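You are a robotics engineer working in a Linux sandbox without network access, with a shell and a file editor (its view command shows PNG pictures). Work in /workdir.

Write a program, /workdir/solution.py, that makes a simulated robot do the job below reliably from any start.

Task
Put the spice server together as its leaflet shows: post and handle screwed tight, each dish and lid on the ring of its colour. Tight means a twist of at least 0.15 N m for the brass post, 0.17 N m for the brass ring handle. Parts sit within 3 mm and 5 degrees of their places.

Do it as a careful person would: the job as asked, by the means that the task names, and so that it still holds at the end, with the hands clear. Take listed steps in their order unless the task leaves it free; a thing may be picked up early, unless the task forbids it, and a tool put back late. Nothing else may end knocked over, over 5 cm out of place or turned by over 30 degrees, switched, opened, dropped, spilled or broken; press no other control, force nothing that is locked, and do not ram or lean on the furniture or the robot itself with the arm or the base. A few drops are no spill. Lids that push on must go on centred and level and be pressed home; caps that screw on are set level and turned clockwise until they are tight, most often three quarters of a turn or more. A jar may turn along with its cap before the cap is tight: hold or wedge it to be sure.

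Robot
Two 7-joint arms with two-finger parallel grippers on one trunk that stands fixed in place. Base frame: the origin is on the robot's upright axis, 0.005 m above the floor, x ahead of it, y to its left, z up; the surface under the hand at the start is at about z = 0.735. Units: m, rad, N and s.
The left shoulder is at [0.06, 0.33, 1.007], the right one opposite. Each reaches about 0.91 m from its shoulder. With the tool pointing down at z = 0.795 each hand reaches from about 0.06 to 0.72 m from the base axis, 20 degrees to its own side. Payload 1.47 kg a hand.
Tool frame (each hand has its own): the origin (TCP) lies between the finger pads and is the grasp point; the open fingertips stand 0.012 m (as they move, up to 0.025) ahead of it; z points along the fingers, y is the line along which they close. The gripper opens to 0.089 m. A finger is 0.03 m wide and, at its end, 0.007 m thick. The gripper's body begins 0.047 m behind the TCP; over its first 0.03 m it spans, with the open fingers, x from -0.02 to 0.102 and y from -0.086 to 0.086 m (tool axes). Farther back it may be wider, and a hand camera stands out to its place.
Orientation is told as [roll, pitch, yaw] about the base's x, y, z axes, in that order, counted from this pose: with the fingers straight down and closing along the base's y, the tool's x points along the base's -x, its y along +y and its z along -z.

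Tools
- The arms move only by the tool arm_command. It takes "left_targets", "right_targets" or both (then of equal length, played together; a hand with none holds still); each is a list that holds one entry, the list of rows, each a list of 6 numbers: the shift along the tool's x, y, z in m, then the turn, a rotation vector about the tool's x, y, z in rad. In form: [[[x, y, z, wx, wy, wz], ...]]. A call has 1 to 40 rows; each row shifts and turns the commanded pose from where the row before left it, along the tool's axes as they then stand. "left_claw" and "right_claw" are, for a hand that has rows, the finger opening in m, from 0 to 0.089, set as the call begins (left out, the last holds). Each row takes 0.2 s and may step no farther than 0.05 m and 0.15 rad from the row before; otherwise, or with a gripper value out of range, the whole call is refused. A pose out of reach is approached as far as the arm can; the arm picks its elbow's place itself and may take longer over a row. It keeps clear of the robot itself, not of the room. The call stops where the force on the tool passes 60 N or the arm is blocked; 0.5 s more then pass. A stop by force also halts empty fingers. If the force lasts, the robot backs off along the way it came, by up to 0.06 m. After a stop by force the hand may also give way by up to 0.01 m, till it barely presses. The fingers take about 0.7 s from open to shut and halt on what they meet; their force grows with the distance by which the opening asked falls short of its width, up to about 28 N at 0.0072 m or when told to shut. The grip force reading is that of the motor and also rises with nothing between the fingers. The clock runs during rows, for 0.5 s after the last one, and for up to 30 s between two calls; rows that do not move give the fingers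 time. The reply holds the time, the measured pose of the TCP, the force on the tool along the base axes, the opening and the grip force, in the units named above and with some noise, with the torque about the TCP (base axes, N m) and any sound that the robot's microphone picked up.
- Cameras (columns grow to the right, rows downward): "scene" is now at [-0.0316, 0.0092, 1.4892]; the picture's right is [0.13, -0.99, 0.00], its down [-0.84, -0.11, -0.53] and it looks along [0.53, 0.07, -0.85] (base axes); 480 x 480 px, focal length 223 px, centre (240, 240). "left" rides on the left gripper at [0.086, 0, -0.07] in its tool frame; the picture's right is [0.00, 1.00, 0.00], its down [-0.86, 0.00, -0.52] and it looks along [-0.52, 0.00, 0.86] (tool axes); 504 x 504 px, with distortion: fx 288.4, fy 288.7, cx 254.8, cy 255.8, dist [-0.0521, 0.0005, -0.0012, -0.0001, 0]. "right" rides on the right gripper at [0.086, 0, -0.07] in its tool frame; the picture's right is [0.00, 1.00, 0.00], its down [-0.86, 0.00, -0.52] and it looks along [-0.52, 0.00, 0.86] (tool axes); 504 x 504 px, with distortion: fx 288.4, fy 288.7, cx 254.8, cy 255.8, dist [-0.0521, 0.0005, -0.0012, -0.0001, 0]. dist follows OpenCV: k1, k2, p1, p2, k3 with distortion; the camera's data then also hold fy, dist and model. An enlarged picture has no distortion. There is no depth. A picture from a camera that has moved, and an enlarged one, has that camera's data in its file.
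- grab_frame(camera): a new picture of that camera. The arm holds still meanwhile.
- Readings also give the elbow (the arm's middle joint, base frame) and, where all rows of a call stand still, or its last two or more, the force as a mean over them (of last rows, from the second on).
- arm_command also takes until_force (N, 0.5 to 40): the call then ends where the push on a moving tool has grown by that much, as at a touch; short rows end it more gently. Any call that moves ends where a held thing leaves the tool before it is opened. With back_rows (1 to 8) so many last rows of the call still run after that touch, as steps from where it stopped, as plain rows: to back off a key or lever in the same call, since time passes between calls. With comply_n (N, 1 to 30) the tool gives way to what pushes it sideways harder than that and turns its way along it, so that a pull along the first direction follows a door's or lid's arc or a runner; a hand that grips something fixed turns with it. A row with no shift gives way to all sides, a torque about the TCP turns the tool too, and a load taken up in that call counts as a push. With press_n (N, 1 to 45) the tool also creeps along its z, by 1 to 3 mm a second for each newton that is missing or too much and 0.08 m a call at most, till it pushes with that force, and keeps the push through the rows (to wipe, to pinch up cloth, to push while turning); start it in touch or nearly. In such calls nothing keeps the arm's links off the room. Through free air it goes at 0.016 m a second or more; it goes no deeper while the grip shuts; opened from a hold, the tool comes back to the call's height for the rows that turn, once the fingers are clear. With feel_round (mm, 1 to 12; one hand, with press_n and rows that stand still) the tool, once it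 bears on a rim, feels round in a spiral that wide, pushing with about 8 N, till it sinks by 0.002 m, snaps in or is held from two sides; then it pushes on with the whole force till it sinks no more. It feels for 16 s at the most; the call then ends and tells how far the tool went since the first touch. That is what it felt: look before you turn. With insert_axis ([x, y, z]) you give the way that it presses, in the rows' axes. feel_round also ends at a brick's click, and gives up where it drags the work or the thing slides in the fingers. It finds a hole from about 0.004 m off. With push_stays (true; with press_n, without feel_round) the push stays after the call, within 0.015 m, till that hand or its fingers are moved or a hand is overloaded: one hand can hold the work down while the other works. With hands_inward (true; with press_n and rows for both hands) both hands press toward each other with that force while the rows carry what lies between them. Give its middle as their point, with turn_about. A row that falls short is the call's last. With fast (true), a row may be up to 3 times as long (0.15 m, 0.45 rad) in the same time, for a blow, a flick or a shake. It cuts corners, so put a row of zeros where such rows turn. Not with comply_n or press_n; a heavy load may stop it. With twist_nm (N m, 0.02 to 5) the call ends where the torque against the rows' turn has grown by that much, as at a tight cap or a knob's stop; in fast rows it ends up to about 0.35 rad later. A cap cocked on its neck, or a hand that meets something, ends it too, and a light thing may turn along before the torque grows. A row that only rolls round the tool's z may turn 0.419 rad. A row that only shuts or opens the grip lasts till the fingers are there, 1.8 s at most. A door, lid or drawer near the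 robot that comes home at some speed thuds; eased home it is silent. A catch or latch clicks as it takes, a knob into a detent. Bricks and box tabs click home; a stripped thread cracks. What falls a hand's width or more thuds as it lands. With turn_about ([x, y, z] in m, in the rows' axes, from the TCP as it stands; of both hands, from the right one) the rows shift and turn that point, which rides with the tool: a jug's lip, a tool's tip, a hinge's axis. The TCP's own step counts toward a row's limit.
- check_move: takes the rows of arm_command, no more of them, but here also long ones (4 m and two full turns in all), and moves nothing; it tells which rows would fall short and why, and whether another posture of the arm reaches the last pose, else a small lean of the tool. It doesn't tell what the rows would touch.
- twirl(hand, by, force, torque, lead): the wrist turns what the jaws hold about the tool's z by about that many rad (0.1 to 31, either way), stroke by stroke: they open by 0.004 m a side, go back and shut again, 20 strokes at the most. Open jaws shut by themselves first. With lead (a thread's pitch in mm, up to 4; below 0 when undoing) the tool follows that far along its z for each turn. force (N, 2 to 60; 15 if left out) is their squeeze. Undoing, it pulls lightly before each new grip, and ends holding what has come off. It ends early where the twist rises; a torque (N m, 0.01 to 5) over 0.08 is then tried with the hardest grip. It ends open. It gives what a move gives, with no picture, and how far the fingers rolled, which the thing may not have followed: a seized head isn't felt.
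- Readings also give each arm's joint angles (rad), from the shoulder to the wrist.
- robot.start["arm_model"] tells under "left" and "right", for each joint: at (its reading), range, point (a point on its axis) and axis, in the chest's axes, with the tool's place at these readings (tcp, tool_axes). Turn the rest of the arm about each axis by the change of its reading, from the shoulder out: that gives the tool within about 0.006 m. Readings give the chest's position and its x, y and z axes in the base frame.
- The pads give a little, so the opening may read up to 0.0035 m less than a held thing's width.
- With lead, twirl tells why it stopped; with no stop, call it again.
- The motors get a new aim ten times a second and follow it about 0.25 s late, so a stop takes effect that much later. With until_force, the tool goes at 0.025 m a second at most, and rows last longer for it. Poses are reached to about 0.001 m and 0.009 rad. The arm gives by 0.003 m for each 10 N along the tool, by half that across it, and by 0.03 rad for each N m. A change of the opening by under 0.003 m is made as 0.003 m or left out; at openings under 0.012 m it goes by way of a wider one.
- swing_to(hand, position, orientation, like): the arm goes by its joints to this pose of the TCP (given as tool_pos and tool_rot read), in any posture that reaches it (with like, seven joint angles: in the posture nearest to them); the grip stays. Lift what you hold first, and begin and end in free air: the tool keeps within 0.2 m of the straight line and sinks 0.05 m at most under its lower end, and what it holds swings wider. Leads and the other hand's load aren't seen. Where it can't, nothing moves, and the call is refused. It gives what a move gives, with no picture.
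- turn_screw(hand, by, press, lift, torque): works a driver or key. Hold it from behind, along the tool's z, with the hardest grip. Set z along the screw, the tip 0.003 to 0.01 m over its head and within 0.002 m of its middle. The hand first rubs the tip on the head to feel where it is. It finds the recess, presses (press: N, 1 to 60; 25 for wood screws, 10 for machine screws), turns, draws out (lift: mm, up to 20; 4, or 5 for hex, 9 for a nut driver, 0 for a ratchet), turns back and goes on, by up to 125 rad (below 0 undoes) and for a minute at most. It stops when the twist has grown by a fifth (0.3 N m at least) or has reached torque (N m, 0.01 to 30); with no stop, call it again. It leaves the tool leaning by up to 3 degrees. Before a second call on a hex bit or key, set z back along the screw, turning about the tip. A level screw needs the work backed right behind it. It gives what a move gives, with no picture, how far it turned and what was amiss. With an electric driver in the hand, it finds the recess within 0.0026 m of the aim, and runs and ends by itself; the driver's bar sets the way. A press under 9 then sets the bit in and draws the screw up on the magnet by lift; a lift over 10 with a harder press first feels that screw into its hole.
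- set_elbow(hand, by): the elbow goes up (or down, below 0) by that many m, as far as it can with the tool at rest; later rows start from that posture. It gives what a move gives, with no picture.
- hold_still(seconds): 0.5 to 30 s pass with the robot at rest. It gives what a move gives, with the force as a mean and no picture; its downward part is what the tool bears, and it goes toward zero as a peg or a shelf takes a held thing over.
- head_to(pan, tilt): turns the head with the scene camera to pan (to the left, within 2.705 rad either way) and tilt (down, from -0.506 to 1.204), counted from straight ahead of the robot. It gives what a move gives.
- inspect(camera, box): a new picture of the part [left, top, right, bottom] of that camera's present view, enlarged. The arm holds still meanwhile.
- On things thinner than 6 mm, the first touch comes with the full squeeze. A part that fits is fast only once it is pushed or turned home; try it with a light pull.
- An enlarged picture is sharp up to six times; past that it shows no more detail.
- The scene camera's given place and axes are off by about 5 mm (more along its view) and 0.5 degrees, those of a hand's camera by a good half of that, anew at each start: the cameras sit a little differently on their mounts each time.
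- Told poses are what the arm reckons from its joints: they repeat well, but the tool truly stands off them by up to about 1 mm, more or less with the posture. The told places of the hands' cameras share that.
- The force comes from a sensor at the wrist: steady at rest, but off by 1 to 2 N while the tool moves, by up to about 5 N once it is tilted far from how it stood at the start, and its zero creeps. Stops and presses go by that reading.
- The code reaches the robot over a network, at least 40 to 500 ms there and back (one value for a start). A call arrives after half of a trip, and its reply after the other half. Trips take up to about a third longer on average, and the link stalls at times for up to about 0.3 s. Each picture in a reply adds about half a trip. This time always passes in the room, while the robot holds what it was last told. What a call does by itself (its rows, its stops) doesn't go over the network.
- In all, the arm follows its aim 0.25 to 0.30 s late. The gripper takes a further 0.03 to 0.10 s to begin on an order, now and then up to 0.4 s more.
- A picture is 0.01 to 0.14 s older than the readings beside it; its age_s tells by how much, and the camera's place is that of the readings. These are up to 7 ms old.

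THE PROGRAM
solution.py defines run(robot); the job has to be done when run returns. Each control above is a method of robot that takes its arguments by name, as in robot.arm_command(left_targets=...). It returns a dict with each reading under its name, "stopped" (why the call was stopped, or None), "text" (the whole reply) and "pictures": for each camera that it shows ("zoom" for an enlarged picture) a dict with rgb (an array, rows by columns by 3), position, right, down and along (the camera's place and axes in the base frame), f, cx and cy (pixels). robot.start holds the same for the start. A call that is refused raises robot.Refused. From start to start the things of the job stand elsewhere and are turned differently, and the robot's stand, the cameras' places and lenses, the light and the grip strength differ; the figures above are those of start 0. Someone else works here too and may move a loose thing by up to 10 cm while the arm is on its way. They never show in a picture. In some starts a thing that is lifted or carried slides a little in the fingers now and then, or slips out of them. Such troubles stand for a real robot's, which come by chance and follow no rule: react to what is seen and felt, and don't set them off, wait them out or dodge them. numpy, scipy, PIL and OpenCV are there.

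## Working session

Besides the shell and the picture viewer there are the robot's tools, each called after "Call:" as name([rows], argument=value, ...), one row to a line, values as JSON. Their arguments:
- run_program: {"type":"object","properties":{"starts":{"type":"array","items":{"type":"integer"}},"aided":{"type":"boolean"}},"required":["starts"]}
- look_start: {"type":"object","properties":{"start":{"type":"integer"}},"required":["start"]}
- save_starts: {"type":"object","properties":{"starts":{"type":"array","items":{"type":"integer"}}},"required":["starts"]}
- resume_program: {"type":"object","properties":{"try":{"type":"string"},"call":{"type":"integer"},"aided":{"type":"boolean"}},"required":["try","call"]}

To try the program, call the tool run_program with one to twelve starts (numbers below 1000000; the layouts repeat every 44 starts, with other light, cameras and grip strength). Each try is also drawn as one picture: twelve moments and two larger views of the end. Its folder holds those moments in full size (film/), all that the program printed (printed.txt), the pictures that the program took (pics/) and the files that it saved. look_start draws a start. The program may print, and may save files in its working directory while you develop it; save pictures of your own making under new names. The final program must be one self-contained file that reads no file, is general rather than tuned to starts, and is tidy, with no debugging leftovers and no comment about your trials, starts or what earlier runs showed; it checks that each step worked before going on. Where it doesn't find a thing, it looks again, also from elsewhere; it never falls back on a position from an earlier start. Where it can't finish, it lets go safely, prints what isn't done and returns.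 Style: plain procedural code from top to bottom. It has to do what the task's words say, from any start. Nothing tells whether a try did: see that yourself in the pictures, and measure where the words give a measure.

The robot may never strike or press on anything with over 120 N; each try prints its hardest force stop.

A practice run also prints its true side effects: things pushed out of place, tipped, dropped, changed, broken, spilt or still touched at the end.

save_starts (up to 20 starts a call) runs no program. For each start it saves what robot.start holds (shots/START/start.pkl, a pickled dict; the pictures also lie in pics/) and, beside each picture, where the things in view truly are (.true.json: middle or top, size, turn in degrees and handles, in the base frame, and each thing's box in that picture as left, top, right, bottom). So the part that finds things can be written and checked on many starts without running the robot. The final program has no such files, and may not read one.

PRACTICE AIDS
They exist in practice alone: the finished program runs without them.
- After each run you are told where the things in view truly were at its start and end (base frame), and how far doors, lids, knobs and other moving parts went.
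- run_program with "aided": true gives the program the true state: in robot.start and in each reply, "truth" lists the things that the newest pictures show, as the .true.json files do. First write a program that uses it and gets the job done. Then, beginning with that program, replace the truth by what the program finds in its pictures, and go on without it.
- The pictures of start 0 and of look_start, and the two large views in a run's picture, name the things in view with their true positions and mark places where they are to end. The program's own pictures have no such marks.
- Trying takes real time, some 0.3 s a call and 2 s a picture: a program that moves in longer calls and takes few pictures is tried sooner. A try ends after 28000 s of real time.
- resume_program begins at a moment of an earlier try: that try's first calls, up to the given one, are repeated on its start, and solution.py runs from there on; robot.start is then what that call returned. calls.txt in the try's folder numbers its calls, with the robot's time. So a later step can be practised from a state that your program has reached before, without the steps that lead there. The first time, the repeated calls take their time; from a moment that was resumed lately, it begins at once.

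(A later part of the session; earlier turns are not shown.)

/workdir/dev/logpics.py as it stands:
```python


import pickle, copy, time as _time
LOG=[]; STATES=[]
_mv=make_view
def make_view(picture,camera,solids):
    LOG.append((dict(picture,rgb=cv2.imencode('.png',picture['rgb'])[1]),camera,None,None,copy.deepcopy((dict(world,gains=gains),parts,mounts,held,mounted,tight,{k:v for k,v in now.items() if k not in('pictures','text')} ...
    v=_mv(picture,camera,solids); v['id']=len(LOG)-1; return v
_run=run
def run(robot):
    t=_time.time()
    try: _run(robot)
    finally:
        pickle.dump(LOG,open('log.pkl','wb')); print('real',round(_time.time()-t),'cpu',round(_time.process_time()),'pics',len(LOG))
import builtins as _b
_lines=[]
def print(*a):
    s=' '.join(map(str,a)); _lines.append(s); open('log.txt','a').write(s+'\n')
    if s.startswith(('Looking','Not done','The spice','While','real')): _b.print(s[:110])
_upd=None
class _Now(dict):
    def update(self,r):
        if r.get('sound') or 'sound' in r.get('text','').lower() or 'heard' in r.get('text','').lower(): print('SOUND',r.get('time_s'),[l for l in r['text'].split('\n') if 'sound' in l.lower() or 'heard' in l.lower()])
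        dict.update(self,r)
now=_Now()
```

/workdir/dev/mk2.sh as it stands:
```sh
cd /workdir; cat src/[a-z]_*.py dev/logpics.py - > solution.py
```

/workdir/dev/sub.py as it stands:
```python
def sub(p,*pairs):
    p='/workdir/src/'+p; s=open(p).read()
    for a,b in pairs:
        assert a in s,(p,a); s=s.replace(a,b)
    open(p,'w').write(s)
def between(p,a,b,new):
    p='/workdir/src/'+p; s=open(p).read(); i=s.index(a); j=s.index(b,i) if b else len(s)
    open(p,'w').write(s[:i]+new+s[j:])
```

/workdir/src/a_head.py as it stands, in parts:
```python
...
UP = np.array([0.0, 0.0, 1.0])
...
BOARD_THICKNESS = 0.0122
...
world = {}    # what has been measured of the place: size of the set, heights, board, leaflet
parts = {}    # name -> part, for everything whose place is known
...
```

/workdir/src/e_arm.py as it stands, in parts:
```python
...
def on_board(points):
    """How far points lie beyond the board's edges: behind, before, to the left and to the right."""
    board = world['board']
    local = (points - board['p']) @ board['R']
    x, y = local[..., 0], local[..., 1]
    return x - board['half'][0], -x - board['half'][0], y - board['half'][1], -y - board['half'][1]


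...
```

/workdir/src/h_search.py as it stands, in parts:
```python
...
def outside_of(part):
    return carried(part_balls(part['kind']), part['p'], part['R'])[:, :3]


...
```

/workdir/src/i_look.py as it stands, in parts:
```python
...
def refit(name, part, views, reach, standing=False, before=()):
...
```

```bash
cd /workdir && cat src/h_search.py src/i_look.py src/j_plan.py
```

```text
# ---------------------------------------------------------------- finding the loose parts

# kind: height in mm of its thickest place, and the tilts in degrees at which it can come to rest
RESTS = {'post': (83, (90, 83, 97, 0)), 'handle': (12, (104, 88, 118, 0)),
         'dish': (22, (0, 25, 64, 95, 180)), 'lid': (18, (0, 20, 115))}
SURE = 0.48    # a part that looks this much like itself needs no further search


def new_part(name, p, R):
    colour, _, kind = name.rpartition(' ')
    return dict(kind=kind, colour=colour, p=p, R=R)


def others_of(name, part, within=0.12):
    """The known parts that are near enough to hide some of this one."""
    return [other for key, other in parts.items() if key != name and distance_to(other, middle_of(part)) < within]


def by_eye(views):
    """The views, grouped by where they were taken from."""
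    groups = {}
    for view in views:
        groups.setdefault(next((key for key in groups if length(view['told'] - key) < 0.01), tuple(view['told'])),
                          []).append(view)
    return list(groups.values())


def border(view, point):
    """How far a point lies inside a view, in m."""
    pixel, depth = project(view, point)
    return min(*pixel, *(view['range'].shape[::-1] - pixel)) * depth / view['f']


def best_views(views, point):
    """From each eye, the view that holds a point best."""
    best = [max(group, key=lambda view: (min(round(border(view, point), 2), 0.05), view['f'])) for group in by_eye(views)]
    return [view for view in best if border(view, point) > 0.01]


def unlike_table(view):
    """How much each pixel differs from the table top's colour, from 0 to 1."""
    board = world['board']
    beside = lattice(np.linspace(-1, 0.6, 20), [-1.5, -1.35, -1.2, 1.2, 1.35, 1.5], [0], 0)[:, :3]
    beside = board['p'] + beside * [*board['half'], 0] @ board['R'].T
    samples = pixels_at(view['hsv'], project(view, beside)[0])[in_sight(view, beside, ())]
    if len(samples) < 15:
        return 1.0
    hue, saturation, _ = np.median(samples, 0)
    return np.clip(np.hypot((view['hsv'][..., 0] - hue) / 4, (view['hsv'][..., 1] - saturation) / 0.1) - 1, 0, 1)


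def paint_spots(views, paint):
    """Places on the table where several views show a paint, the clearest first."""
    grid = np.stack([table_grid(world['level'] + rise, 0.004) for rise in np.arange(-0.004, 0.07, 0.008)], 2)
    shown = 0.2 + np.mean([seen_at(group, [paint_match(view['hsv'], paint) * unlike_table(view) - 0.2 for view in group],
                                   grid) for group in by_eye(views)], 0)
    shown = ndimage.gaussian_filter(shown ** 3, (2, 2, 0.7), mode='nearest')
    peaks = (shown == ndimage.maximum_filter(shown, (11, 11, 11))) & (shown > 0.012)
    spots = grid[peaks]
    outside = np.max(on_board(spots), 0)
    merit = (shown / (0.1 + ndimage.uniform_filter(shown, (30, 30, 1))))[peaks] / (1 + (np.maximum(outside, 0) / 0.1) ** 2)
    merit *= np.where(distance_to(parts['stand'], spots) < 0.008, 0.3, 1)
    local = (spots - world['leaflet']['p']) @ world['leaflet']['R']
    open_table = ((local[:, 2] > 0.012) | (abs(local[:, 0]) > 0.25)) & (outside < 0.2)
    return list(spots[open_table][np.argsort(-merit[open_table])])


def likeness(part, views, shifts):
    """For each shift of a part, how well its outline divides its paint from other colours."""
    total = np.zeros(len(shifts))
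    for view in views:
        edges, count = edges_in_view(part, view, 4.5)
        edges = {key: value[edges['outer']] for key, value in edges.items()}
        moved = project(view, middle_of(part) + shifts)[0] - project(view, middle_of(part))[0]
        step = 0.002 * edges['normal'] * edges['density'][:, None]
        inner, outer = ((edges['pixel'] + side * step)[:, None] + moved for side in (-1, 1))
        contrast = length(pixels_at(view['lab'], inner) - pixels_at(view['lab'], outer))
        inside, outside = (paints_match(view, part, pixels, edges['paint']) for pixels in (inner, outer))
        total += np.sum(np.minimum(contrast / 15, 1) * inside * (1 - 0.6 * outside), 0) / count
    return total / max(len(views), 1)


def guesses(name, views, spot, tilt):
    """The likeliest poses of a part that rests at a tilt with its thickest place near a spot."""
    rises = np.linspace(-BOARD_THICKNESS, 0, 3)
    if length((spot - parts['stand']['p'])[:2]) < 0.125:
        rises = np.append(np.arange(0, 0.04, 0.005), seat_of(name)[0][2] - world['level'] + np.array([0, 0.005]))
    shifts = lattice(*[0.003 * np.arange(-10, 11) if 'dish' in name else 0.003 * np.arange(-7, 8)] * 2, rises, 0)[:, :3]
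    found = []
    count = 24 if name == 'handle' else 1 if tilt in (0, 180) else 48 if name == 'post' else 12
    for toward in np.arange(count) * 2 * np.pi / count:
        part = new_part(name, np.zeros(3), leaning(toward, np.radians(tilt)))
        part['p'] = spot - to_world(part, RESTS[part['kind']][0] * UP)
        part['p'][2] += world['level'] - outside_of(part)[:, 2].min()
        scores = likeness(part, views, shifts)
        found.append(dict(part, p=part['p'] + shifts[np.argmax(scores)], score=scores.max()))
    return [part for part in sorted(found, key=lambda part: -part['score'])[:2] if part['score'] > 0.25]


def outside_of(part):
    return carried(part_balls(part['kind']), part['p'], part['R'])[:, :3]


def could_rest(part):
    """Whether a part lies on something, without being sunk into it."""
    points = outside_of(part)
    height = points[:, 2].min() - world['level']
    gap = min(distance_to(other, points).min() for other in parts.values())
    return height > -BOARD_THICKNESS - 0.006 and gap > -0.004 and (height < 0.006 or gap < 0.009)


def sureness(part, views):
    """How much a fitted part looks like itself, from 0 to 1. Plain brass says less than a glaze does."""
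    outline = np.sqrt(part['score'] * likeness(part, views, np.zeros((1, 3)))[0])
    return outline * part['coat'] * min(1, part['seen'] / 1.5) * (1 if part['colour'] else 0.82)


def look_closer(robot, name, part, views):
    """Fits a part again in enlarged pictures, which join the views."""
    middle = middle_of(part)
    if all(length(view.get('close_on', 0) - middle) > 0.02 for view in views):
        views += [dict(picture(robot, camera, middle, 0.08), close_on=middle) for camera in CAMERAS]
    near = best_views(views, middle)
    end_for_end = dict(part, p=to_world(part, 90 * UP), R=part['R'] * [1, -1, -1])
    found = max((fit_nearby(pose, near, 0.005, others_of(name, part)) for pose in [part] + [end_for_end] * (name == 'post')),
                key=lambda pose: pose['match'])
    print('    closer', name, np.round(middle_of(found) * 1e3), round(np.degrees(tilt_of(found))), *np.round([part['sure'], sureness(found, near), found['score'], found['match'], found['coat'], found['seen']], 2), could_rest(found), near[-1]['id'])
    return dict(found, sure=sureness(found, near) * could_rest(found))


def search(robot, name, views, spots):
    """The best fit of a part in its seat, or at any of the spots that no other loose part takes up."""
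    best = dict(sure=0.0)
    free = [spot for spot in spots if all(distance_to(parts[key], spot) > 0.01 for key in parts if key != 'stand')]
    for tilt, spot in [(0, seat_of(name)[0]), *product(RESTS[name.split()[-1]][1], free[:10])]:
        near = best_views(views, spot)
        for guess in guesses(name, near, spot, tilt):
            found = fit(guess, near, 0.006, others_of(name, guess), tilt == 0)
            found['sure'] = sureness(found, near) * could_rest(found)
            if found['sure'] > 0.4 * SURE:
                best = max(best, look_closer(robot, name, found, views), key=lambda part: part['sure'])
        if best['sure'] > SURE:
            break
    return best


def find_parts(robot, names, views):
    """Fits each of these parts where it was, and searches the table for those that are not there."""
    for name in [name for name in names if name in parts]:
        part = parts[name]
        near = best_views(views, middle_of(part))
        parts[name] = found = fit_nearby(part, near, 0.005, others_of(name, part))
        found['sure'] = max(sureness(found, near), SURE * in_place(name) * looks_right(found))
        if found['sure'] < 0.7 * SURE or length(found['p'] - part['p']) > 0.005:
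            del parts[name]
    spots = {}
    for name in sorted(set(names) - set(parts), key=lambda name: (' ' not in name, name)):
        paints = ['paprika', 'yellow'] if name == 'yellow dish' else name.split()[:-1] or ['brass']
        spots.update({paint: paint_spots(views, paint) for paint in paints if paint not in spots})
        found = search(robot, name, views, spots[paints[0]][:3 * len(paints) - 3] + spots[paints[-1]])
        if found['sure'] > 0.6 * SURE:
            parts[name] = found


# ---------------------------------------------------------------- looking

def locate_stand(views, reach, calibrate=False):
    """Fits the stand where it was, else where it shows best; what is built on it goes along."""
    riders = [parts[name] for name in mounted]
    found = dict(score=0.0)
    if 'stand' in parts:
        found = fit(parts['stand'], views, reach, riders, True, calibrate)
    if found['score'] < 0.5:
        move_stand(guess_stand(views))
        found = fit(parts['stand'], views, 0.015, [parts[name] for name in mounted], True, calibrate)
    if found['score'] < 0.35:
        raise Trouble('the stand is not to be seen')
    move_stand(found)
    if calibrate:
        world['level'] = found['p'][2]


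def move_stand(stand):
    for name in mounted:
        turn = stand['R'] @ parts['stand']['R'].T
        parts[name].update(p=stand['p'] + turn @ (parts[name]['p'] - parts['stand']['p']), R=turn @ parts[name]['R'])
    parts['stand'] = stand


def close_views(robot, hand):
    """Pictures of the stand from two directions, each also with the hand rolled half round."""
    views, before = [], np.zeros(3)
    target = middle_of(parts['stand'])
    for distance in (0.23, 0.13):
        q, R, cost = viewpoints(hand, target, distance)
        rolled = q.copy()
        rolled[:, 6] -= np.pi * np.sign(q[:, 6])
        order = np.argsort(cost + 3 * R[:, :, 2] @ before + 0.5 * abs(abs(q[:, 6]) - np.pi / 2))
        for k in order:
            if abs(rolled[k, 6]) < 2.7 and leg_clearance(hand, q[k], rolled[k]).min() > 0.025:
                for posture in sorted((q[k], rolled[k]), key=lambda posture: abs(posture - joints_of(hand))[6]):
                    travel(robot, hand, posture)
                    settle(robot)
                    views.append(picture(robot, hand, target, 0.135))
                before = R[k, :, 2]
                break
    return views


def get_bearings(robot):
    """Finds the stand, and measures on it the set's size and how the cameras sit on their mounts."""
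    park_both(robot)
    settle(robot)
    wide = [picture(robot, camera, TABLE_MIDDLE + [0.07, 0, 0], 0.4) for camera in CAMERAS]
    locate_stand(wide, 0.015, calibrate=True)
    balance_colours(wide)
    measure_board(wide)
    measure_leaflet(wide)
    views = list(wide)
    for hand in HANDS:
        views += close_views(robot, hand)
        park(robot, hand)
    locate_stand(views, 0.012, calibrate=True)
    measure_board(wide)
    measure_leaflet(wide)
    world['calibrated'] = True


def stand_views(robot):
    return [picture(robot, camera, middle_of(parts['stand']) + 0.04 * UP, 0.15) for camera in CAMERAS]


def near_views(robot, halves):
    """Pictures of the table from nearer by and from other sides."""
    views = []
    world['surveyed'] = False
    for hand, half in zip(HANDS, halves):
        for shift in (-0.1, 0.12) * (hand not in held):
            target = half + shift * world['board']['R'][:, 0]
            q, _, cost = viewpoints(hand, target, 0.24)
            if len(q):
                travel(robot, hand, q[np.argmin(cost + chance.random(len(q)))])
                settle(robot)
                views.append(picture(robot, hand, target, 0.3))
        park(robot, hand)
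    return views


def survey(robot, doubted=None):
    """Draws both arms back and finds every part anew; one that is missing or doubted is looked for from nearer by."""
    park_both(robot)
    settle(robot)
    board = world['board']
    halves = [board['p'] + board['R'] @ [0.02, side * 0.17, 0] for side in (1, -1)]
    views = [picture(robot, camera, half, 0.28) for camera in CAMERAS for half in halves]
    locate_stand(views, 0.006)
    if mounted:
        views += stand_views(robot)
    fixed = tight + [base_of(name) for name in ORDER if name in parts and base_of(name) in mounted
                     and length(parts[name]['p'] - seat_of(name)[0]) < 0.02]
    names = [name for name in ORDER if name not in fixed + names_held()]
    find_parts(robot, names, views)
    if doubted in names and not in_place(doubted):
        parts.pop(doubted, None)
    if any(name not in parts or parts[name]['sure'] < 0.7 * SURE for name in names):
        find_parts(robot, names, views + near_views(robot, halves))
    measure_board(views[:2 * len(CAMERAS)])
    world['surveyed'] = True
    mounted[:] = [name for name in ORDER if name in fixed or in_place(name)]


def seat_of(name):
    """Where a part's foot belongs, and how far above that it first meets its seat."""
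    colour, _, kind = name.rpartition(' ')
    seat, entry = SEATS[kind]
    return to_world(parts['stand'], RING_PLACES.get(colour, 0) + seat * UP), (entry - seat) * world['mm']


def base_of(name):
    """The part that this one goes on."""
    return 'post' if name == 'handle' else name.replace('lid', 'dish') if 'lid' in name else 'stand'


def in_place(name):
    """Whether a part sits in its seat; one with a thread may still stand high."""
    if name not in parts:
        return False
    seat, entry = seat_of(name)
    off = parts[name]['p'] - seat
    highest = entry - 0.001 if name in THREADS else 0.002
    return length(off[:2]) < 0.0027 and -0.003 < off[2] < highest and tilt_of(parts[name]) < np.radians(4)


def refit(name, part, views, reach, standing=False, before=()):
    found = fit_nearby(part, views, reach, others_of(name, part) + list(before), standing)
    print('    refit', name, *np.round([found[k] for k in ('score', 'match', 'coat', 'seen')], 2), np.round(1e3 * (found['p'] - part['p']), 1), round(np.degrees(length(vector_of(found['R'] @ part['R'].T))), 1), views[-1]['id'])
    if not looks_right(found):
        raise Trouble(f'the {name} is not where it was')
    return found


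# ---------------------------------------------------------------- planning grips

# where a part can be gripped: height and width there in mm, and a cost
WAISTS = {'post': ((49, 12.8, 0), (83, 25.6, 0), (32, 13.8, 1)), 'handle': ((30.8, 38.2, 0), (5.3, 24, 1)),
          'dish': ((26.5, 58.2, 0),), 'lid': ((48.2, 17.6, 0),)}
# where it can touch the pads: mm from their middle line and from their tips
PAD_SPOTS = ((0, 12), (0, 8), (6, 8), (-6, 8), (0, 5.2), (9, 5.5), (-9, 5.5), (0, 4), (10.5, 4), (-10.5, 4),
             (11.7, 3.3), (-11.7, 3.3))
HOVER = 0.06    # the hand comes straight down, and goes straight up, by this much


def tool_for(grip, p, R):
    """The tool poses that put a gripped part at poses p, R."""
    axes = R @ np.swapaxes(grip['R'], -1, -2)
    return p - (axes @ grip['p'][..., None])[..., 0], axes


def part_in(hand):
    """The part in a hand, where it is now."""
    p, R = pose_of(hand)
    return new_part(held[hand]['name'], p + R @ held[hand]['p'], R @ held[hand]['R'])


def note_grip(hand, part):
    p, R = pose_of(hand)
    held[hand].update(p=(part['p'] - p) @ R, R=R.T @ part['R'])


def floor_gap(hand, grip, p, R):
    """The gap from the hand to the table and the surroundings, with the fingers open or shut."""
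    balls = np.vstack([hand_balls(grip['open']), hand_balls(grip['shut'])])
    balls[:, 3] *= 1.15
    return clearance(hand, carried(balls, p, R), skip=list(parts))


def room_for(hand, grip, p, R):
    """The gap that the open hand keeps on its way down to tool poses; zero where it can't go."""
    gap = np.where(floor_gap(hand, grip, p, R) > 0, 0.1, 0)
    for width, rise in [(grip['shut'] + 0.003, 0)] + [(grip['open'], rise) for rise in np.linspace(0, HOVER, 5)]:
        k = np.flatnonzero(gap > 0.002)
        balls = carried(hand_balls(width), p[k] + rise * UP, R[k])
        own = ((balls[..., :3] - p[k, None]) @ R[k] - grip['p'][k, None]) @ grip['R'][k] / world['mm']
        clear = hand in held or (shape_distance(grip['kind'], own) * world['mm'] - balls[..., 3]).min(1) > 0.0008
        gap[k] = np.minimum(gap[k], clearance(hand, balls, skip=[grip['name']], floor=False)) * clear
    return gap * (gap > 0.002)


def rate(hand, grip, p, R):
    """For tool poses at a part: the postures that hover over them, and what each costs."""
    gap = room_for(hand, grip, p, R) * (R[:, 2, 2] < 0.1)
    k = np.flatnonzero(gap)
    q, cost = np.zeros((len(p), 7)), np.full(len(p), np.inf)
    if len(k):
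        q[k], strain = postures(hand, p[k] + HOVER * UP, R[k])
        low, miss = inverse(hand, q[k], p[k], R[k], 8)
        fine = (miss < 3e-4) & (low[:, 3] > LEAST_BEND) & (clearance(hand, arm_balls(hand, low)) > 0.012)
        cost[k] = np.where(fine, strain + 2 * np.maximum(0, 1 - gap[k] / 0.016) ** 2, np.inf)
    return q, cost + 6 * np.maximum(0, R[:, 2, 2] + 0.3)


def some_of(grip, k):
    return dict(grip, p=grip['p'][k], R=grip['R'][k])


def grips_on(hand, name, height, width, play):
    """For each slant of the hand to a part's axis, the best grip on the part as it lies: grips, postures, costs."""
    part = parts[name]
    kind = part['kind']
    sides = np.radians([90, -90] if kind == 'handle' and height > 15 else np.arange(0, 360, 15))
    side, slant = (a.ravel() for a in np.meshgrid(sides, np.radians(np.arange(-104, 105, 13))))
    axes = np.swapaxes(spin(UP, side) @ spin([0, 1, 0], slant) @ FINGERS_DOWN, 1, 2)
    upward = axes @ part['R'][2]
    k = np.flatnonzero((upward[:, 2] < -0.55) & (abs(upward[:, 1]) < (0.62 if kind in THREADS else 0.36)))
    spots = np.array([(x, 0, 1000 * fingertip(width * world['mm']) - depth) for x, depth in PAD_SPOTS]) / 1000
    bites = np.array([min(15 - abs(x), depth) for x, depth in PAD_SPOTS])
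    feet = spots - height * world['mm'] * axes[k, None, :, 2]
    grips = dict(name=name, kind=kind, height=height, shut=width * world['mm'], open=width * world['mm'] + play,
                 loose=max(waist[1] for waist in WAISTS[kind]) * world['mm'] + play,
                 p=feet.reshape(-1, 3), R=np.repeat(axes[k], len(spots), 0))
    room = room_for(hand, grips, *tool_for(grips, part['p'], part['R'])).reshape(len(k), len(spots))
    spot = np.argmax((room > 0) * (np.minimum(room, 0.008) * 500 + bites), 1)
    grips = some_of(grips, np.arange(len(k)) * len(spots) + spot)
    q, cost = rate(hand, grips, *tool_for(grips, part['p'], part['R']))
    end_on = abs(np.sum(unit(spots[spot] - CAMERA_PLACE) * grips['R'][:, :, 2], 1)) > 0.9
    cost += (1.2 * (1 + upward[k, 2]) + 4 * upward[k, 1] ** 2 + 0.25 * slant[k] ** 2 + 1.5 * end_on
             + 5 * np.maximum(0, 1 - bites[spot] / 8) ** 2)
    best = [min(np.flatnonzero(slant[k] == a), key=lambda i: cost[i]) for a in np.unique(slant[k])]
    best = [i for i in best if np.isfinite(cost[i])]
    return some_of(grips, best), q[best], cost[best]


def plan_placing(hand, grip, R, goals):
    """The best way to set down a gripped part that now has axes R. A goal is a point, a tilt and a cost."""
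    poses, closing = [], unit(R @ grip['R'][1] * [1, 1, 0])
    R = shortest_turn(R @ grip['R'][1], closing) @ R
    for point, tilt, price in goals:
        rested = min((spin(closing, side * tilt) @ shortest_turn(R[:, 2], UP) @ R for side in (1, -1)),
                     key=lambda axes: axes[2] @ grip['R'][2])
        for turn in spin(UP, np.arange(24) * np.pi / 12):
            part = new_part(grip['name'], np.zeros(3), turn @ rested)
            poses.append((point - [*middle_of(part)[:2], outside_of(part)[:, 2].min()], part['R'], price))
    places, axes, prices = map(np.array, zip(*poses))
    grips = dict(grip, open=grip['loose'], p=np.tile(grip['p'], (len(poses), 1)), R=np.tile(grip['R'], (len(poses), 1, 1)))
    q, cost = rate(hand, grips, *tool_for(grips, places, axes))
    return q, cost + prices, places, axes


def plan_transfer(name, goals, variety):
    """The hand, grip and hover posture that take a part to one of the goals most easily, if any does."""
    best, least = None, np.inf
    sunk = world['level'] - outside_of(parts[name])[:, 2].min()
    parts[name]['p'] += np.clip(sunk - BOARD_THICKNESS * (sunk > 0.006), 0, 0.002) * UP
    for play, (height, width, price), hand in product((0.014, 0.005), WAISTS[parts[name]['kind']], HANDS):
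        price += 2 * (play < 0.01) + variety * chance.random()
        if price >= least:
            continue
        grips, hovers, costs = grips_on(hand, name, height, width, play)
        costs = costs + price + variety * chance.random(len(costs))
        for k in np.argsort(costs):
            if costs[k] < least:
                q, cost, _, _ = plan_placing(hand, some_of(grips, k), parts[name]['R'], goals)
                total = costs[k] + (cost + 0.04 * abs(q - hovers[k]).sum(1)).min()
                if total < least:
                    best, least = (hand, some_of(grips, k), hovers[k]), total
    print('  plan', name, best and best[0], round(least, 2), best and np.round(np.degrees(np.arctan2(best[1]['R'][0, 2], -best[1]['R'][2, 2]))), best and (round(best[1]['shut'] * 1e3), round(best[1]['open'] * 1e3)))
    return best


def board_goals(name):
    """Ways to lay a part down on the most open place of the board that both hands reach."""
    points = table_grid(world['level'], 0.01).reshape(-1, 3)
    room = np.min([distance_to(part, points + 0.01 * UP) for key, part in parts.items() if key != name], 0)
    room = np.minimum(room, -1.3 * np.max(on_board(points), 0))
    point = points[np.argmax(np.minimum(room, 0.085) - 0.1 * length(points[:, :2] - [0.42, 0.04]))]
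    tilts = {'post': [91], 'handle': [104], 'dish': [0, 64, 20], 'lid': [0, 115, 25]}[name.split()[-1]]
    return [(point + 0.003 * UP, np.radians(tilt), 3 * k) for k, tilt in enumerate(tilts)]
```

```bash
cd /workdir && cat src/k_carry.py src/l_screw.py src/m_run.py
```

```text
# ---------------------------------------------------------------- picking up and setting down

def close_up(robot, hand, part):
    return picture(robot, hand, middle_of(part), 0.075 if part['kind'] == 'post' else 0.05)


def rise(robot, hand, height):
    move_freely(robot, hand, pose_of(hand)[0] + height * UP, step=0.008)


def lower(robot, hand, p, step=0.002):
    """Goes to a place until the tool meets something; tells how far above that place it ended."""
    move(robot, hand, p, step=step, until_force=4)
    return pose_of(hand)[0][2] - p[2]


def check_hold(hand, grip):
    if not -0.005 < width_of(hand) - grip['shut'] < 0.003:
        print('    width', width_of(hand), grip['shut'], now['text'][-200:])
        raise Trouble(f"the {grip['name']} is not in the fingers as it should be")


def pick_up(robot, hand, grip, hover):
    name = grip['name']
    park(robot, other_hand(hand))
    set_fingers(robot, hand, grip['open'])
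    travel(robot, hand, hover)
    views = []
    for height in (0.025, 0.016):
        settle(robot)
        views.append(close_up(robot, hand, parts[name]))
        parts[name] = refit(name, parts[name], views[-1:], 0.008)
        parts[name] = refit(name, parts[name], views, 0.002)
        p, R = tool_for(grip, parts[name]['p'], parts[name]['R'])
        if floor_gap(hand, grip, p, R) < -0.0025 or clearance(hand, carried(hand_balls(grip['open']), p, R), [name], False) < 0:
            raise Trouble(f'there is no room for this grip on the {name}')
        move_freely(robot, hand, np.append(p[:2], pose_of(hand)[0][2]), R)
        if lower(robot, hand, p + height * UP, 0.005) > 0.004:
            raise Trouble(f'the hand met something over the {name}')
    # on a part that lies low, the fingers go on until they feel the table, to get the deepest bite
    lies_low = to_world(parts[name], grip['height'] * UP)[2] - outside_of(parts[name])[:, 2].min() < 0.0095
    if lower(robot, hand, p - 0.003 * lies_low * UP, 0.0012) > 0.003 + 0.003 * lies_low:
        raise Trouble(f'the hand met something beside the {name}')
    print('   down', lies_low, np.round((pose_of(hand)[0] - p) * 1e3, 1), bool(now['stopped']), np.round(now[hand + '_contact_force'], 1), round(1e3 * (carried(hand_balls(grip['open']), *pose_of(hand))[:, 2].min() - world['level']), 1))
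    if now['stopped'] or lies_low:
        rise(robot, hand, 0.0002 + max(0, fingertip(grip['shut']) - fingertip(grip['open'])) * -R[2, 2])
    set_fingers(robot, hand, 0)
    check_hold(hand, grip)
    held[hand] = dict(grip)
    note_grip(hand, parts.pop(name))
    rise(robot, hand, HOVER)
    sight_load(robot, hand, 0.008)


def sight_load(robot, hand, reach):
    """Measures how the part sits in the fingers."""
    settle(robot)
    check_hold(hand, held[hand])
    part = part_in(hand)
    note_grip(hand, refit(held[hand]['name'], part, [close_up(robot, hand, part)], reach))


def tied(views, part):
    """The views, each shifted to agree with a part that was fitted in it."""
    return [dict(view, told=view['told'] - slip, slack=0.00015) if share > 0.2 else view
            for view, slip, share in zip(views, part['slips'], part['shares'])]


def sight_seat(robot, hand):
    """Measures the held part against its seat, with all cameras; tells the seat's place."""
    settle(robot)
    check_hold(hand, held[hand])
    name, part = held[hand]['name'], part_in(hand)
    views = [picture(robot, camera, part['p'], 0.07 if camera == hand else 0.13) for camera in CAMERAS]
    move_stand(refit('stand', parts['stand'], views, 0.005, True, [part]))
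    views, seat, base = tied(views, parts['stand']), seat_of(name)[0], base_of(name)
    if base != 'stand':
        parts[base] = refit(base, dict(parts[base], p=seat_of(base)[0], R=np.eye(3)), views, 0.003, True, [part])
        views, seat = tied(views, parts[base]), seat + parts[base]['p'] - seat_of(base)[0]
    note_grip(hand, refit(name, part, views, 0.006))
    return seat


def hiding(hand, q, target, eye):
    """For each posture, from 0 to 1, how much the arm hides a target from an eye."""
    body = hand_balls(0)
    balls = np.hstack([carried(body[body[:, 3] > 0.015], *forward(hand, q)[:2]), arm_balls(hand, q)])
    return np.clip(1 - apart(balls, np.linspace([*target, 0], [*eye, 0], 30)) / 0.025, 0, 1)


def hover_over(robot, hand, goals, variety):
    """Carries the held part over the easiest of its goals, and tells the part's pose there."""
    q, cost, places, axes = plan_placing(hand, held[hand], part_in(hand)['R'], goals)
    cost = cost + 0.04 * abs(q - joints_of(hand)).sum(1) + variety * chance.random(len(q))
    p, R = pose_of(other_hand(hand))
    for eye, weight in ((p + R @ CAMERA_PLACE, 0.8), (robot.start['pictures']['scene']['position'], 0.4)):
        cost += weight * hiding(hand, q, goals[0][0] + HOVER * UP, eye)
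    if not np.isfinite(cost.min()):
        raise Trouble(f"the {held[hand]['name']} can't be set down from this grip")
    k = np.argmin(cost)
    travel(robot, hand, q[k])
    return places[k], axes[k]


def release(robot, hand):
    part, grip = part_in(hand), held.pop(hand)
    parts[grip['name']] = part
    set_fingers(robot, hand, max(grip['loose'], width_of(hand) + 0.005))
    rise(robot, hand, HOVER)


def put_on_board(robot, hand, variety=0):
    p, R = hover_over(robot, hand, board_goals(held[hand]['name']), variety)
    lower(robot, hand, tool_for(held[hand], p, R)[0] - 0.007 * UP)
    release(robot, hand)


def line_up(robot, hand, height):
    """Holds the part upright over its seat, by eye; tells the seat's place."""
    for tolerance in np.linspace(0.001, 0.0026, 5):
        seat, part = sight_seat(robot, hand), part_in(hand)
        off = part['p'] - seat - height * UP
        p, R = tool_for(held[hand], seat + height * UP, shortest_turn(part['R'][:, 2], UP) @ part['R'])
        print('   line up', np.round(off * 1e3, 1), round(np.degrees(tilt_of(part)), 1))
        if off[2] > 0.004:
            move_freely(robot, hand, p + off[2] * UP, R, 0.006)
            lower(robot, hand, p, 0.005)
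            continue
        move_freely(robot, hand, p, R, 0.003)
        if length(off[:2]) < tolerance and tilt_of(part) < 0.025:
            return seat
    raise Trouble(f"the {held[hand]['name']} does not stay over its seat")


def put_in_seat(robot, hand, variety):
    """Sets a threaded part on its stud with a light push, any other in its seat without one."""
    name = held[hand]['name']
    seat, entry = seat_of(name)
    hover_over(robot, hand, [(seat, 0, 0)], variety)
    deep_enough = entry - 0.002 if name in THREADS else 0.0025
    for attempt in range(4):
        seat = line_up(robot, hand, entry + 0.005)
        aim = seat + 0.0007 * UP + min(attempt + variety, 2) * 0.0005 * heading(chance.uniform(0, 2 * np.pi))
        move_freely(robot, hand, pose_of(hand)[0] + aim + (entry + 0.002) * UP - part_in(hand)['p'], step=0.002)
        lower(robot, hand, pose_of(hand)[0] + aim - part_in(hand)['p'], 0.0012)
        print('   lowered', np.round((part_in(hand)['p'] - seat) * 1e3, 1), bool(now['stopped']))
        seat = sight_seat(robot, hand)
        height = part_in(hand)['p'][2] - seat[2]
        print('   seated', np.round((part_in(hand)['p'] - seat) * 1e3, 1), round(np.degrees(tilt_of(part_in(hand))), 1))
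        if height < deep_enough and tilt_of(part_in(hand)) < 0.07:
            release(robot, hand)
            mounted.append(name)
            return
        rise(robot, hand, entry + 0.006 - height)
    raise Trouble(f'the {name} does not go into its seat')


def mount(robot, name, variety):
    """Brings a part to its seat. Where no one grip serves for that, it or a neighbour goes to the open board."""
    if name not in parts:
        raise Trouble(f'the {name} is not to be seen')
    plan = plan_transfer(name, [(seat_of(name)[0], 0, 0)], variety)
    if plan:
        pick_up(robot, *plan)
        put_in_seat(robot, plan[0], variety)
        return
    gaps = {key: distance_to(parts[key], outside_of(parts[name])).min() for key in undone() if key in parts}
    for mover in [name] + sorted((key for key in gaps if key != name and gaps[key] < 0.05), key=gaps.get):
        plan = plan_transfer(mover, board_goals(mover), variety)
        if plan:
            pick_up(robot, *plan)
            put_on_board(robot, plan[0], variety)
            return
    raise Trouble(f'there is no room to grip the {name}')


# ---------------------------------------------------------------- screwing

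QUARTER = np.pi / 2
TURNING_GRIPS = {'post': (83, 25.6), 'handle': (33, 38.2)}    # height and greatest width in mm
SNUG = 0.07    # N m; from this twist on the strokes are slow


def turning_pose(name, start, angle):
    """The tool's pose, with the fingers round a screwed part, at an angle clockwise from its start axes."""
    height, width = TURNING_GRIPS[name]
    R = spin(-UP, angle) @ start
    return parts[name]['p'] + height * world['mm'] * UP - (fingertip(width * world['mm']) - 0.010) * R[..., 2], R


def plan_strokes(name):
    """The hand, its start axes, the angles and the hover postures for a stroke round a part.

    Where its reach is short the hand leans, and makes short strokes.
    """
    lead = THREADS[name][0] * world['mm'] / (2 * np.pi)
    job = dict(name=name, lead=lead, to_go=(parts[name]['p'] - seat_of(name)[0])[2] / lead,
               open=TURNING_GRIPS[name][1] * world['mm'] + 0.02)
    least = np.inf
    for lean, hand in product((0, 0.15, 0.3, 0.45, 0.6, 0.8), HANDS):
        away = heading(bearing(parts[name]['p'] - arms[hand]['point'][0]))
        rolls = (0, np.pi) if lean else np.arange(24) * np.pi / 12
        p, R = turning_pose(name, np.array([aimed(np.sin(lean) * away - np.cos(lean) * UP, roll) for roll in rolls]), 0)
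        middles, strain = postures(hand, p + 0.045 * UP, R)
        k = np.argmin(strain + abs(middles[:, 6]))
        angles = np.linspace(-1, 1, 41) * (1.15 if lean else 2.45)
        p, R = turning_pose(name, R[k], angles)
        high, miss = inverse(hand, middles[k] + np.outer(angles, np.eye(7)[6]) * roll_sense(hand), p + 0.045 * UP, R)
        cost = strain[k] + 3 * max(0, 1.25 - high[:, 3].min()) + 2 * lean + 5 * (lean > 0)
        if (cost < least and miss.max() < 3e-4 and high[:, 3].min() > LEAST_BEND
                and clearance(hand, carried(hand_balls(job['open']), p, R), ['post', name]).min() > 0.012
                and clearance(hand, arm_balls(hand, high)).min() > 0.02):
            least = cost
            job.update(hand=hand, start=R[0], angles=angles - angles[0], hovers=high)
    if 'hand' not in job:
        raise Trouble(f'the {name} is too far away to be turned')
    return job


def pin_stand(robot, job):
    """Presses the free hand's shut fingers onto the stand's rim, clear of the strokes; tells whether there was room."""
    other, hand = job['hand'], other_hand(job['hand'])
    swept = np.hstack([carried(hand_balls(job['open']), *forward(other, job['hovers'])[:2]), arm_balls(other, job['hovers'])])
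    swept = swept[swept[..., 3] > 0] - [0, 0, 0.045, 0]
    poses = [(heading(toward), aimed(-np.sin(tilt) * heading(toward + askew) - np.cos(tilt) * UP, roll))
             for toward, askew, tilt, roll in product(np.arange(24) * np.pi / 12, (-0.5, 0, 0.5), (0.65, 0.8, 0.95),
                                                      (-QUARTER, QUARTER))]
    outward, R = map(np.array, zip(*poses))
    p = parts['stand']['p'] + (85 * outward + 25 * UP) * world['mm'] - fingertip(0) * R[:, :, 2]
    q, strain = postures(hand, p + 0.04 * UP, R)
    balls = np.hstack([carried(hand_balls(0), p, R), arm_balls(hand, q)])
    room = np.minimum(clearance(hand, balls, ['stand']), 0.5 * apart(balls, swept))
    cost = np.where(room > 0.011, strain - 100 * np.minimum(room, 0.022), np.inf)
    k = np.argmin(cost)
    print('  pin', hand, cost[k], room[k], np.round(R[k, :, 2], 2), np.round(outward[k], 2))
    if not np.isfinite(cost[k]):
        return False
    set_fingers(robot, hand, 0)
    travel(robot, hand, q[k])
    if not 0.001 < lower(robot, hand, p[k] - 0.007 * UP, 0.003) < 0.02:
        raise Trouble("the fingers did not meet the stand's rim")
    down = unit(-UP - 0.25 * heading(bearing(p[k] - arms[hand]['point'][0])))    # a loaded arm shoves outward
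    command(robot, hand, np.zeros((8, 6)), press_n=11, insert_axis=(down @ R[k]).tolist(), push_stays=True)
    print('  pinned', np.round((pose_of(hand)[0] - p[k]) * 1e3, 1), now[hand + '_contact_force'], now['stopped'])
    return True


def take_hold(robot, job):
    """Brings the open fingers round a part on its stud, square to it if it has a ring."""
    name, hand, start = job['name'], job['hand'], job['start']
    set_fingers(robot, hand, job['open'])
    travel(robot, hand, job['hovers'][np.argmin(abs(job['angles'] - QUARTER / 2))])
    settle(robot)
    parts[name] = refit(name, parts[name], [close_up(robot, hand, parts[name])], 0.005)
    angle = 0 if name == 'post' else (bearing(start[:, 1]) - bearing(parts[name]['R'][:, 0])) % QUARTER
    p, R = turning_pose(name, start, angle)
    move_freely(robot, hand, p + 0.042 * UP, R, 0.005)
    if lower(robot, hand, p, 0.004) > 0.003:
        raise Trouble(f'the hand met something over the {name}')


def angle_reached(job):
    """How far the tool has turned clockwise from its start axes."""
    middle = job['angles'].mean()
    return middle - bearing(spin(UP, middle) @ pose_of(job['hand'])[1] @ job['start'][0])


def turn(robot, job, by, pace, **options):
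    """Turns the tool round a part's axis, clockwise along its thread; tells whether the twist stopped it."""
    name, hand = job['name'], job['hand']
    p, R = turning_pose(name, job['start'], angle_reached(job))
    count = int(np.clip(np.ceil(abs(by) / pace), 1, 40))
    step, arm = by / count, p - parts[name]['p']
    shift = spin(-UP, step) @ arm - arm - max(step, 0) * job['lead'] * UP
    stop = command(robot, hand, [[*shift @ R, *(-step * UP) @ R]] * count, **options)
    print('     turn', round(by, 2), options, stop, np.round(now[hand + '_wrist_torque'], 3), np.round(now[hand + '_contact_force'], 1), width_of(hand), np.round(pose_of(hand)[0] * 1e3, 1), joints_of(hand)[6], np.round(now[other_hand(hand) + '_contact_force'], 1))
    if stop and 'torque' not in stop:
        raise Trouble(f'a turn round the {name} ended early: {stop}')
    return bool(stop)


def stroke(robot, job, slowly, **press):
    """Turns the open hand back, grips the part, turns it and lets go; tells the twist that the part bore."""
    name, hand, wanted = job['name'], job['hand'], THREADS[job['name']][1]
    angle = (angle_reached(job) + 0.1) % QUARTER - 0.1
    if angle_reached(job) - angle > 1:
        turn(robot, job, angle - angle_reached(job), 0.145)
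        move_freely(robot, hand, *turning_pose(name, job['start'], angle), 0.003)
    idle = twist_of(hand)
    set_fingers(robot, hand, 0)
    if width_of(hand) < 0.002:
        raise Trouble(f'the {name} is not between the fingers')
    if slowly:
        stopped = turn(robot, job, 0.6, 0.015, twist_nm=wanted, **press)
        for _ in range(6 * stopped):    # the wrist unwinds at a stop, so it is wound up again for a steady reading
            turn(robot, job, 0.006, 0.01, **press)
            if twist_of(hand) - idle >= wanted:
                break
    else:
        stopped = turn(robot, job, job['angles'][-1] // QUARTER * QUARTER - angle, 0.14, twist_nm=SNUG)
    twist, gone = max(twist_of(hand) - idle, SNUG * stopped), angle_reached(job) - angle
    set_fingers(robot, hand, job['open'])
    sink = np.clip(job['to_go'], 0, abs(gone)) * job['lead']
    parts[name].update(p=parts[name]['p'] - sink * UP, R=spin(-UP, gone) @ parts[name]['R'])
    job['to_go'] -= max(gone, 1.5 * (slowly or stopped))
    print('    turned', round(job['to_go'], 2), round(gone, 3), round(twist, 2))
    return twist


def look_at_screwed(robot, name):
    """Lifts the hands off, and measures how high the part stands over its seat."""
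    for hand in upper_first():
        if length(pose_of(hand)[0] - parts['stand']['p']) < 0.2:
            rise(robot, hand, 0.045)
    park_both(robot)
    settle(robot)
    views = stand_views(robot)
    locate_stand(views, 0.01)
    parts[name] = refit(name, parts[name], tied(views, parts['stand']), 0.005)
    print('   screwed', np.round((parts[name]['p'] - seat_of(name)[0]) * 1e3, 1))
    if not in_place(name):
        raise Trouble(f'the {name} is not on its thread')
    return (parts[name]['p'] - seat_of(name)[0])[2]


def screw_tight(robot, name):
    """Runs a part down its thread, then turns it until it bears more than the twist asked for.

    For that the other hand keeps the stand from turning along; where it has no room, the strokes press down.
    Where the pads slip round the post first, the rest of its twist reaches it through the handle.
    """
    park_both(robot)
    job, twist = plan_strokes(name), 0
    print('  strokes', job['hand'], job['angles'][-1], np.arccos(-job['start'][2, 2]), job['to_go'])
    if job['to_go'] > 9:
        take_hold(robot, job)
        while job['to_go'] > 9 and twist < SNUG:
            twist = stroke(robot, job, False)
        look_at_screwed(robot, name)
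    elif job['to_go'] < 4:
        twist = SNUG
    press = {} if pin_stand(robot, job) else dict(press_n=14)
    take_hold(robot, job)
    while twist < THREADS[name][1] and job['to_go'] > (-12 if name == 'post' else -22):
        twist = stroke(robot, job, twist >= SNUG, **press)
    if look_at_screwed(robot, name) > 0.0018 or (name == 'handle' and twist < THREADS[name][1]):
        raise Trouble(f'the {name} does not get tight')
    tight.append(name)


# ---------------------------------------------------------------- the job

def draw_back(robot):
    """Frees the fingers of whatever they don't carry, and lifts the hands clear."""
    settle(robot)
    for hand in upper_first():
        if width_of(hand) < 0.002:
            held.pop(hand, None)
        if hand not in held and 0.002 < width_of(hand) < 0.08 and now[hand + '_grasp_force'] > 5:
            set_fingers(robot, hand, width_of(hand) + 0.008)
        if clearance(hand, carried(load_balls(hand), *pose_of(hand))) < 0.025:
            move(robot, hand, pose_of(hand)[0] + 0.05 * UP, step=0.008)


def undone():
    return [name for name in ORDER if name not in (tight if name in THREADS else mounted)]


def next_part(attempts):
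    """Of the parts in the leaflet's first unfinished step the one in hand, else the one that has been tried least."""
    kind = undone()[0].split()[-1]
    return min((name for name in undone() if name.endswith(kind)),
               key=lambda name: (name not in names_held(), attempts.count(name)))


def work_on(robot, name, variety):
    for hand in list(held):
        if held[hand]['name'] != name or held[hand].get('retried'):
            put_on_board(robot, hand, variety)
            return
        held[hand]['retried'] = True
        put_in_seat(robot, hand, variety)
    if name not in mounted:
        mount(robot, name, variety)
    if name in mounted and name in THREADS:
        screw_tight(robot, name)


def lay_down(robot, hand):
    """Lowers the held part onto the open board with the fingers down, whichever way up it then is."""
    point = board_goals(held[hand]['name'])[0][0]
    q, strain = postures(hand, np.tile(point + 0.16 * UP, (12, 1)), spin(UP, np.arange(12) * np.pi / 6) @ FINGERS_DOWN)
    travel(robot, hand, q[np.argmin(strain)])
    lower(robot, hand, point, 0.004)
    release(robot, hand)


def give_up(robot):
    """Puts what the hands hold on the board, and draws them back."""
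    for put_down in (put_on_board, lay_down):
        try:
            draw_back(robot)
            for hand in list(held):
                put_down(robot, hand)
            park_both(robot)
            break
        except Trouble as why:
            print(f'While letting go: {why}.')
    print('Not done:', ', '.join(undone()) or 'the last check')


def run(robot):
    now.update(robot.start)
    learn_arms(robot.start)
    world.update(level=TABLE_MIDDLE[2], mm=0.001, calibrated=False, surveyed=False)
    attempts, name = [], None
    while attempts.count(None) < MOST_ATTEMPTS:
        doubted, name = name if attempts.count(name) > 1 else None, None
        try:
            draw_back(robot)
            if not world['calibrated']:
                get_bearings(robot)
            survey(robot, doubted)
            print('survey', now['time_s'], *[f"{n[0]}{n.split()[-1][0]}:{float(p.get('sure', 0)):.2f}" for n, p in parts.items() if n not in mounted], *[f"{n[0]}{n.split()[-1][0]}:{np.round((parts[n]['p'] - seat_of(n)[0]) * 1e3, 1)}{np.degrees(tilt_of(parts[n])):.1f}" for n in ORDER if n in parts and length(parts[n]['p'] - seat_of(n)[0]) < .02])
            if not undone():
                print('The spice server is put together.')
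                return
            name = next_part(attempts)
            if attempts.count(name) == MOST_ATTEMPTS:
                break
            print(name, now['time_s'])
            work_on(robot, name, attempts.count(name))
        except Trouble as why:
            print(f'Looking again: {why}.')
        attempts.append(name)
    give_up(robot)
```

```bash
cd /workdir && python3 - <<'E'
exec(open('dev/sub.py').read())
sub('j_plan.py',
("""    sunk = world['level'] - outside_of(parts[name])[:, 2].min()
    parts[name]['p'] += np.clip(sunk - BOARD_THICKNESS * (sunk > 0.006), 0, 0.002) * UP
""","""    parts[name] = raised(parts[name], UP, 0.002)
"""),
("""def plan_transfer(""","""def raised(part, direction, most):
    \"\"\"A part, moved along a direction until it no longer seems sunk into the board or the table.\"\"\"
    points = outside_of(part)
    floor = world['level'] - BOARD_THICKNESS * (np.max(on_board(points), 0) > -0.004)
    return dict(part, p=part['p'] + np.clip((floor - points[:, 2]).max(), 0, most) * direction / direction[2])


def plan_transfer("""))
sub('k_carry.py',
("""        parts[name] = refit(name, parts[name], views, 0.002)
""","""        parts[name] = raised(refit(name, parts[name], views, 0.002), views[-1]['told'] - parts[name]['p'], 0.004)
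"""))
E
sh dev/mk2.sh </dev/null; python3 -c "import solution"
```

```text
(no output)
```

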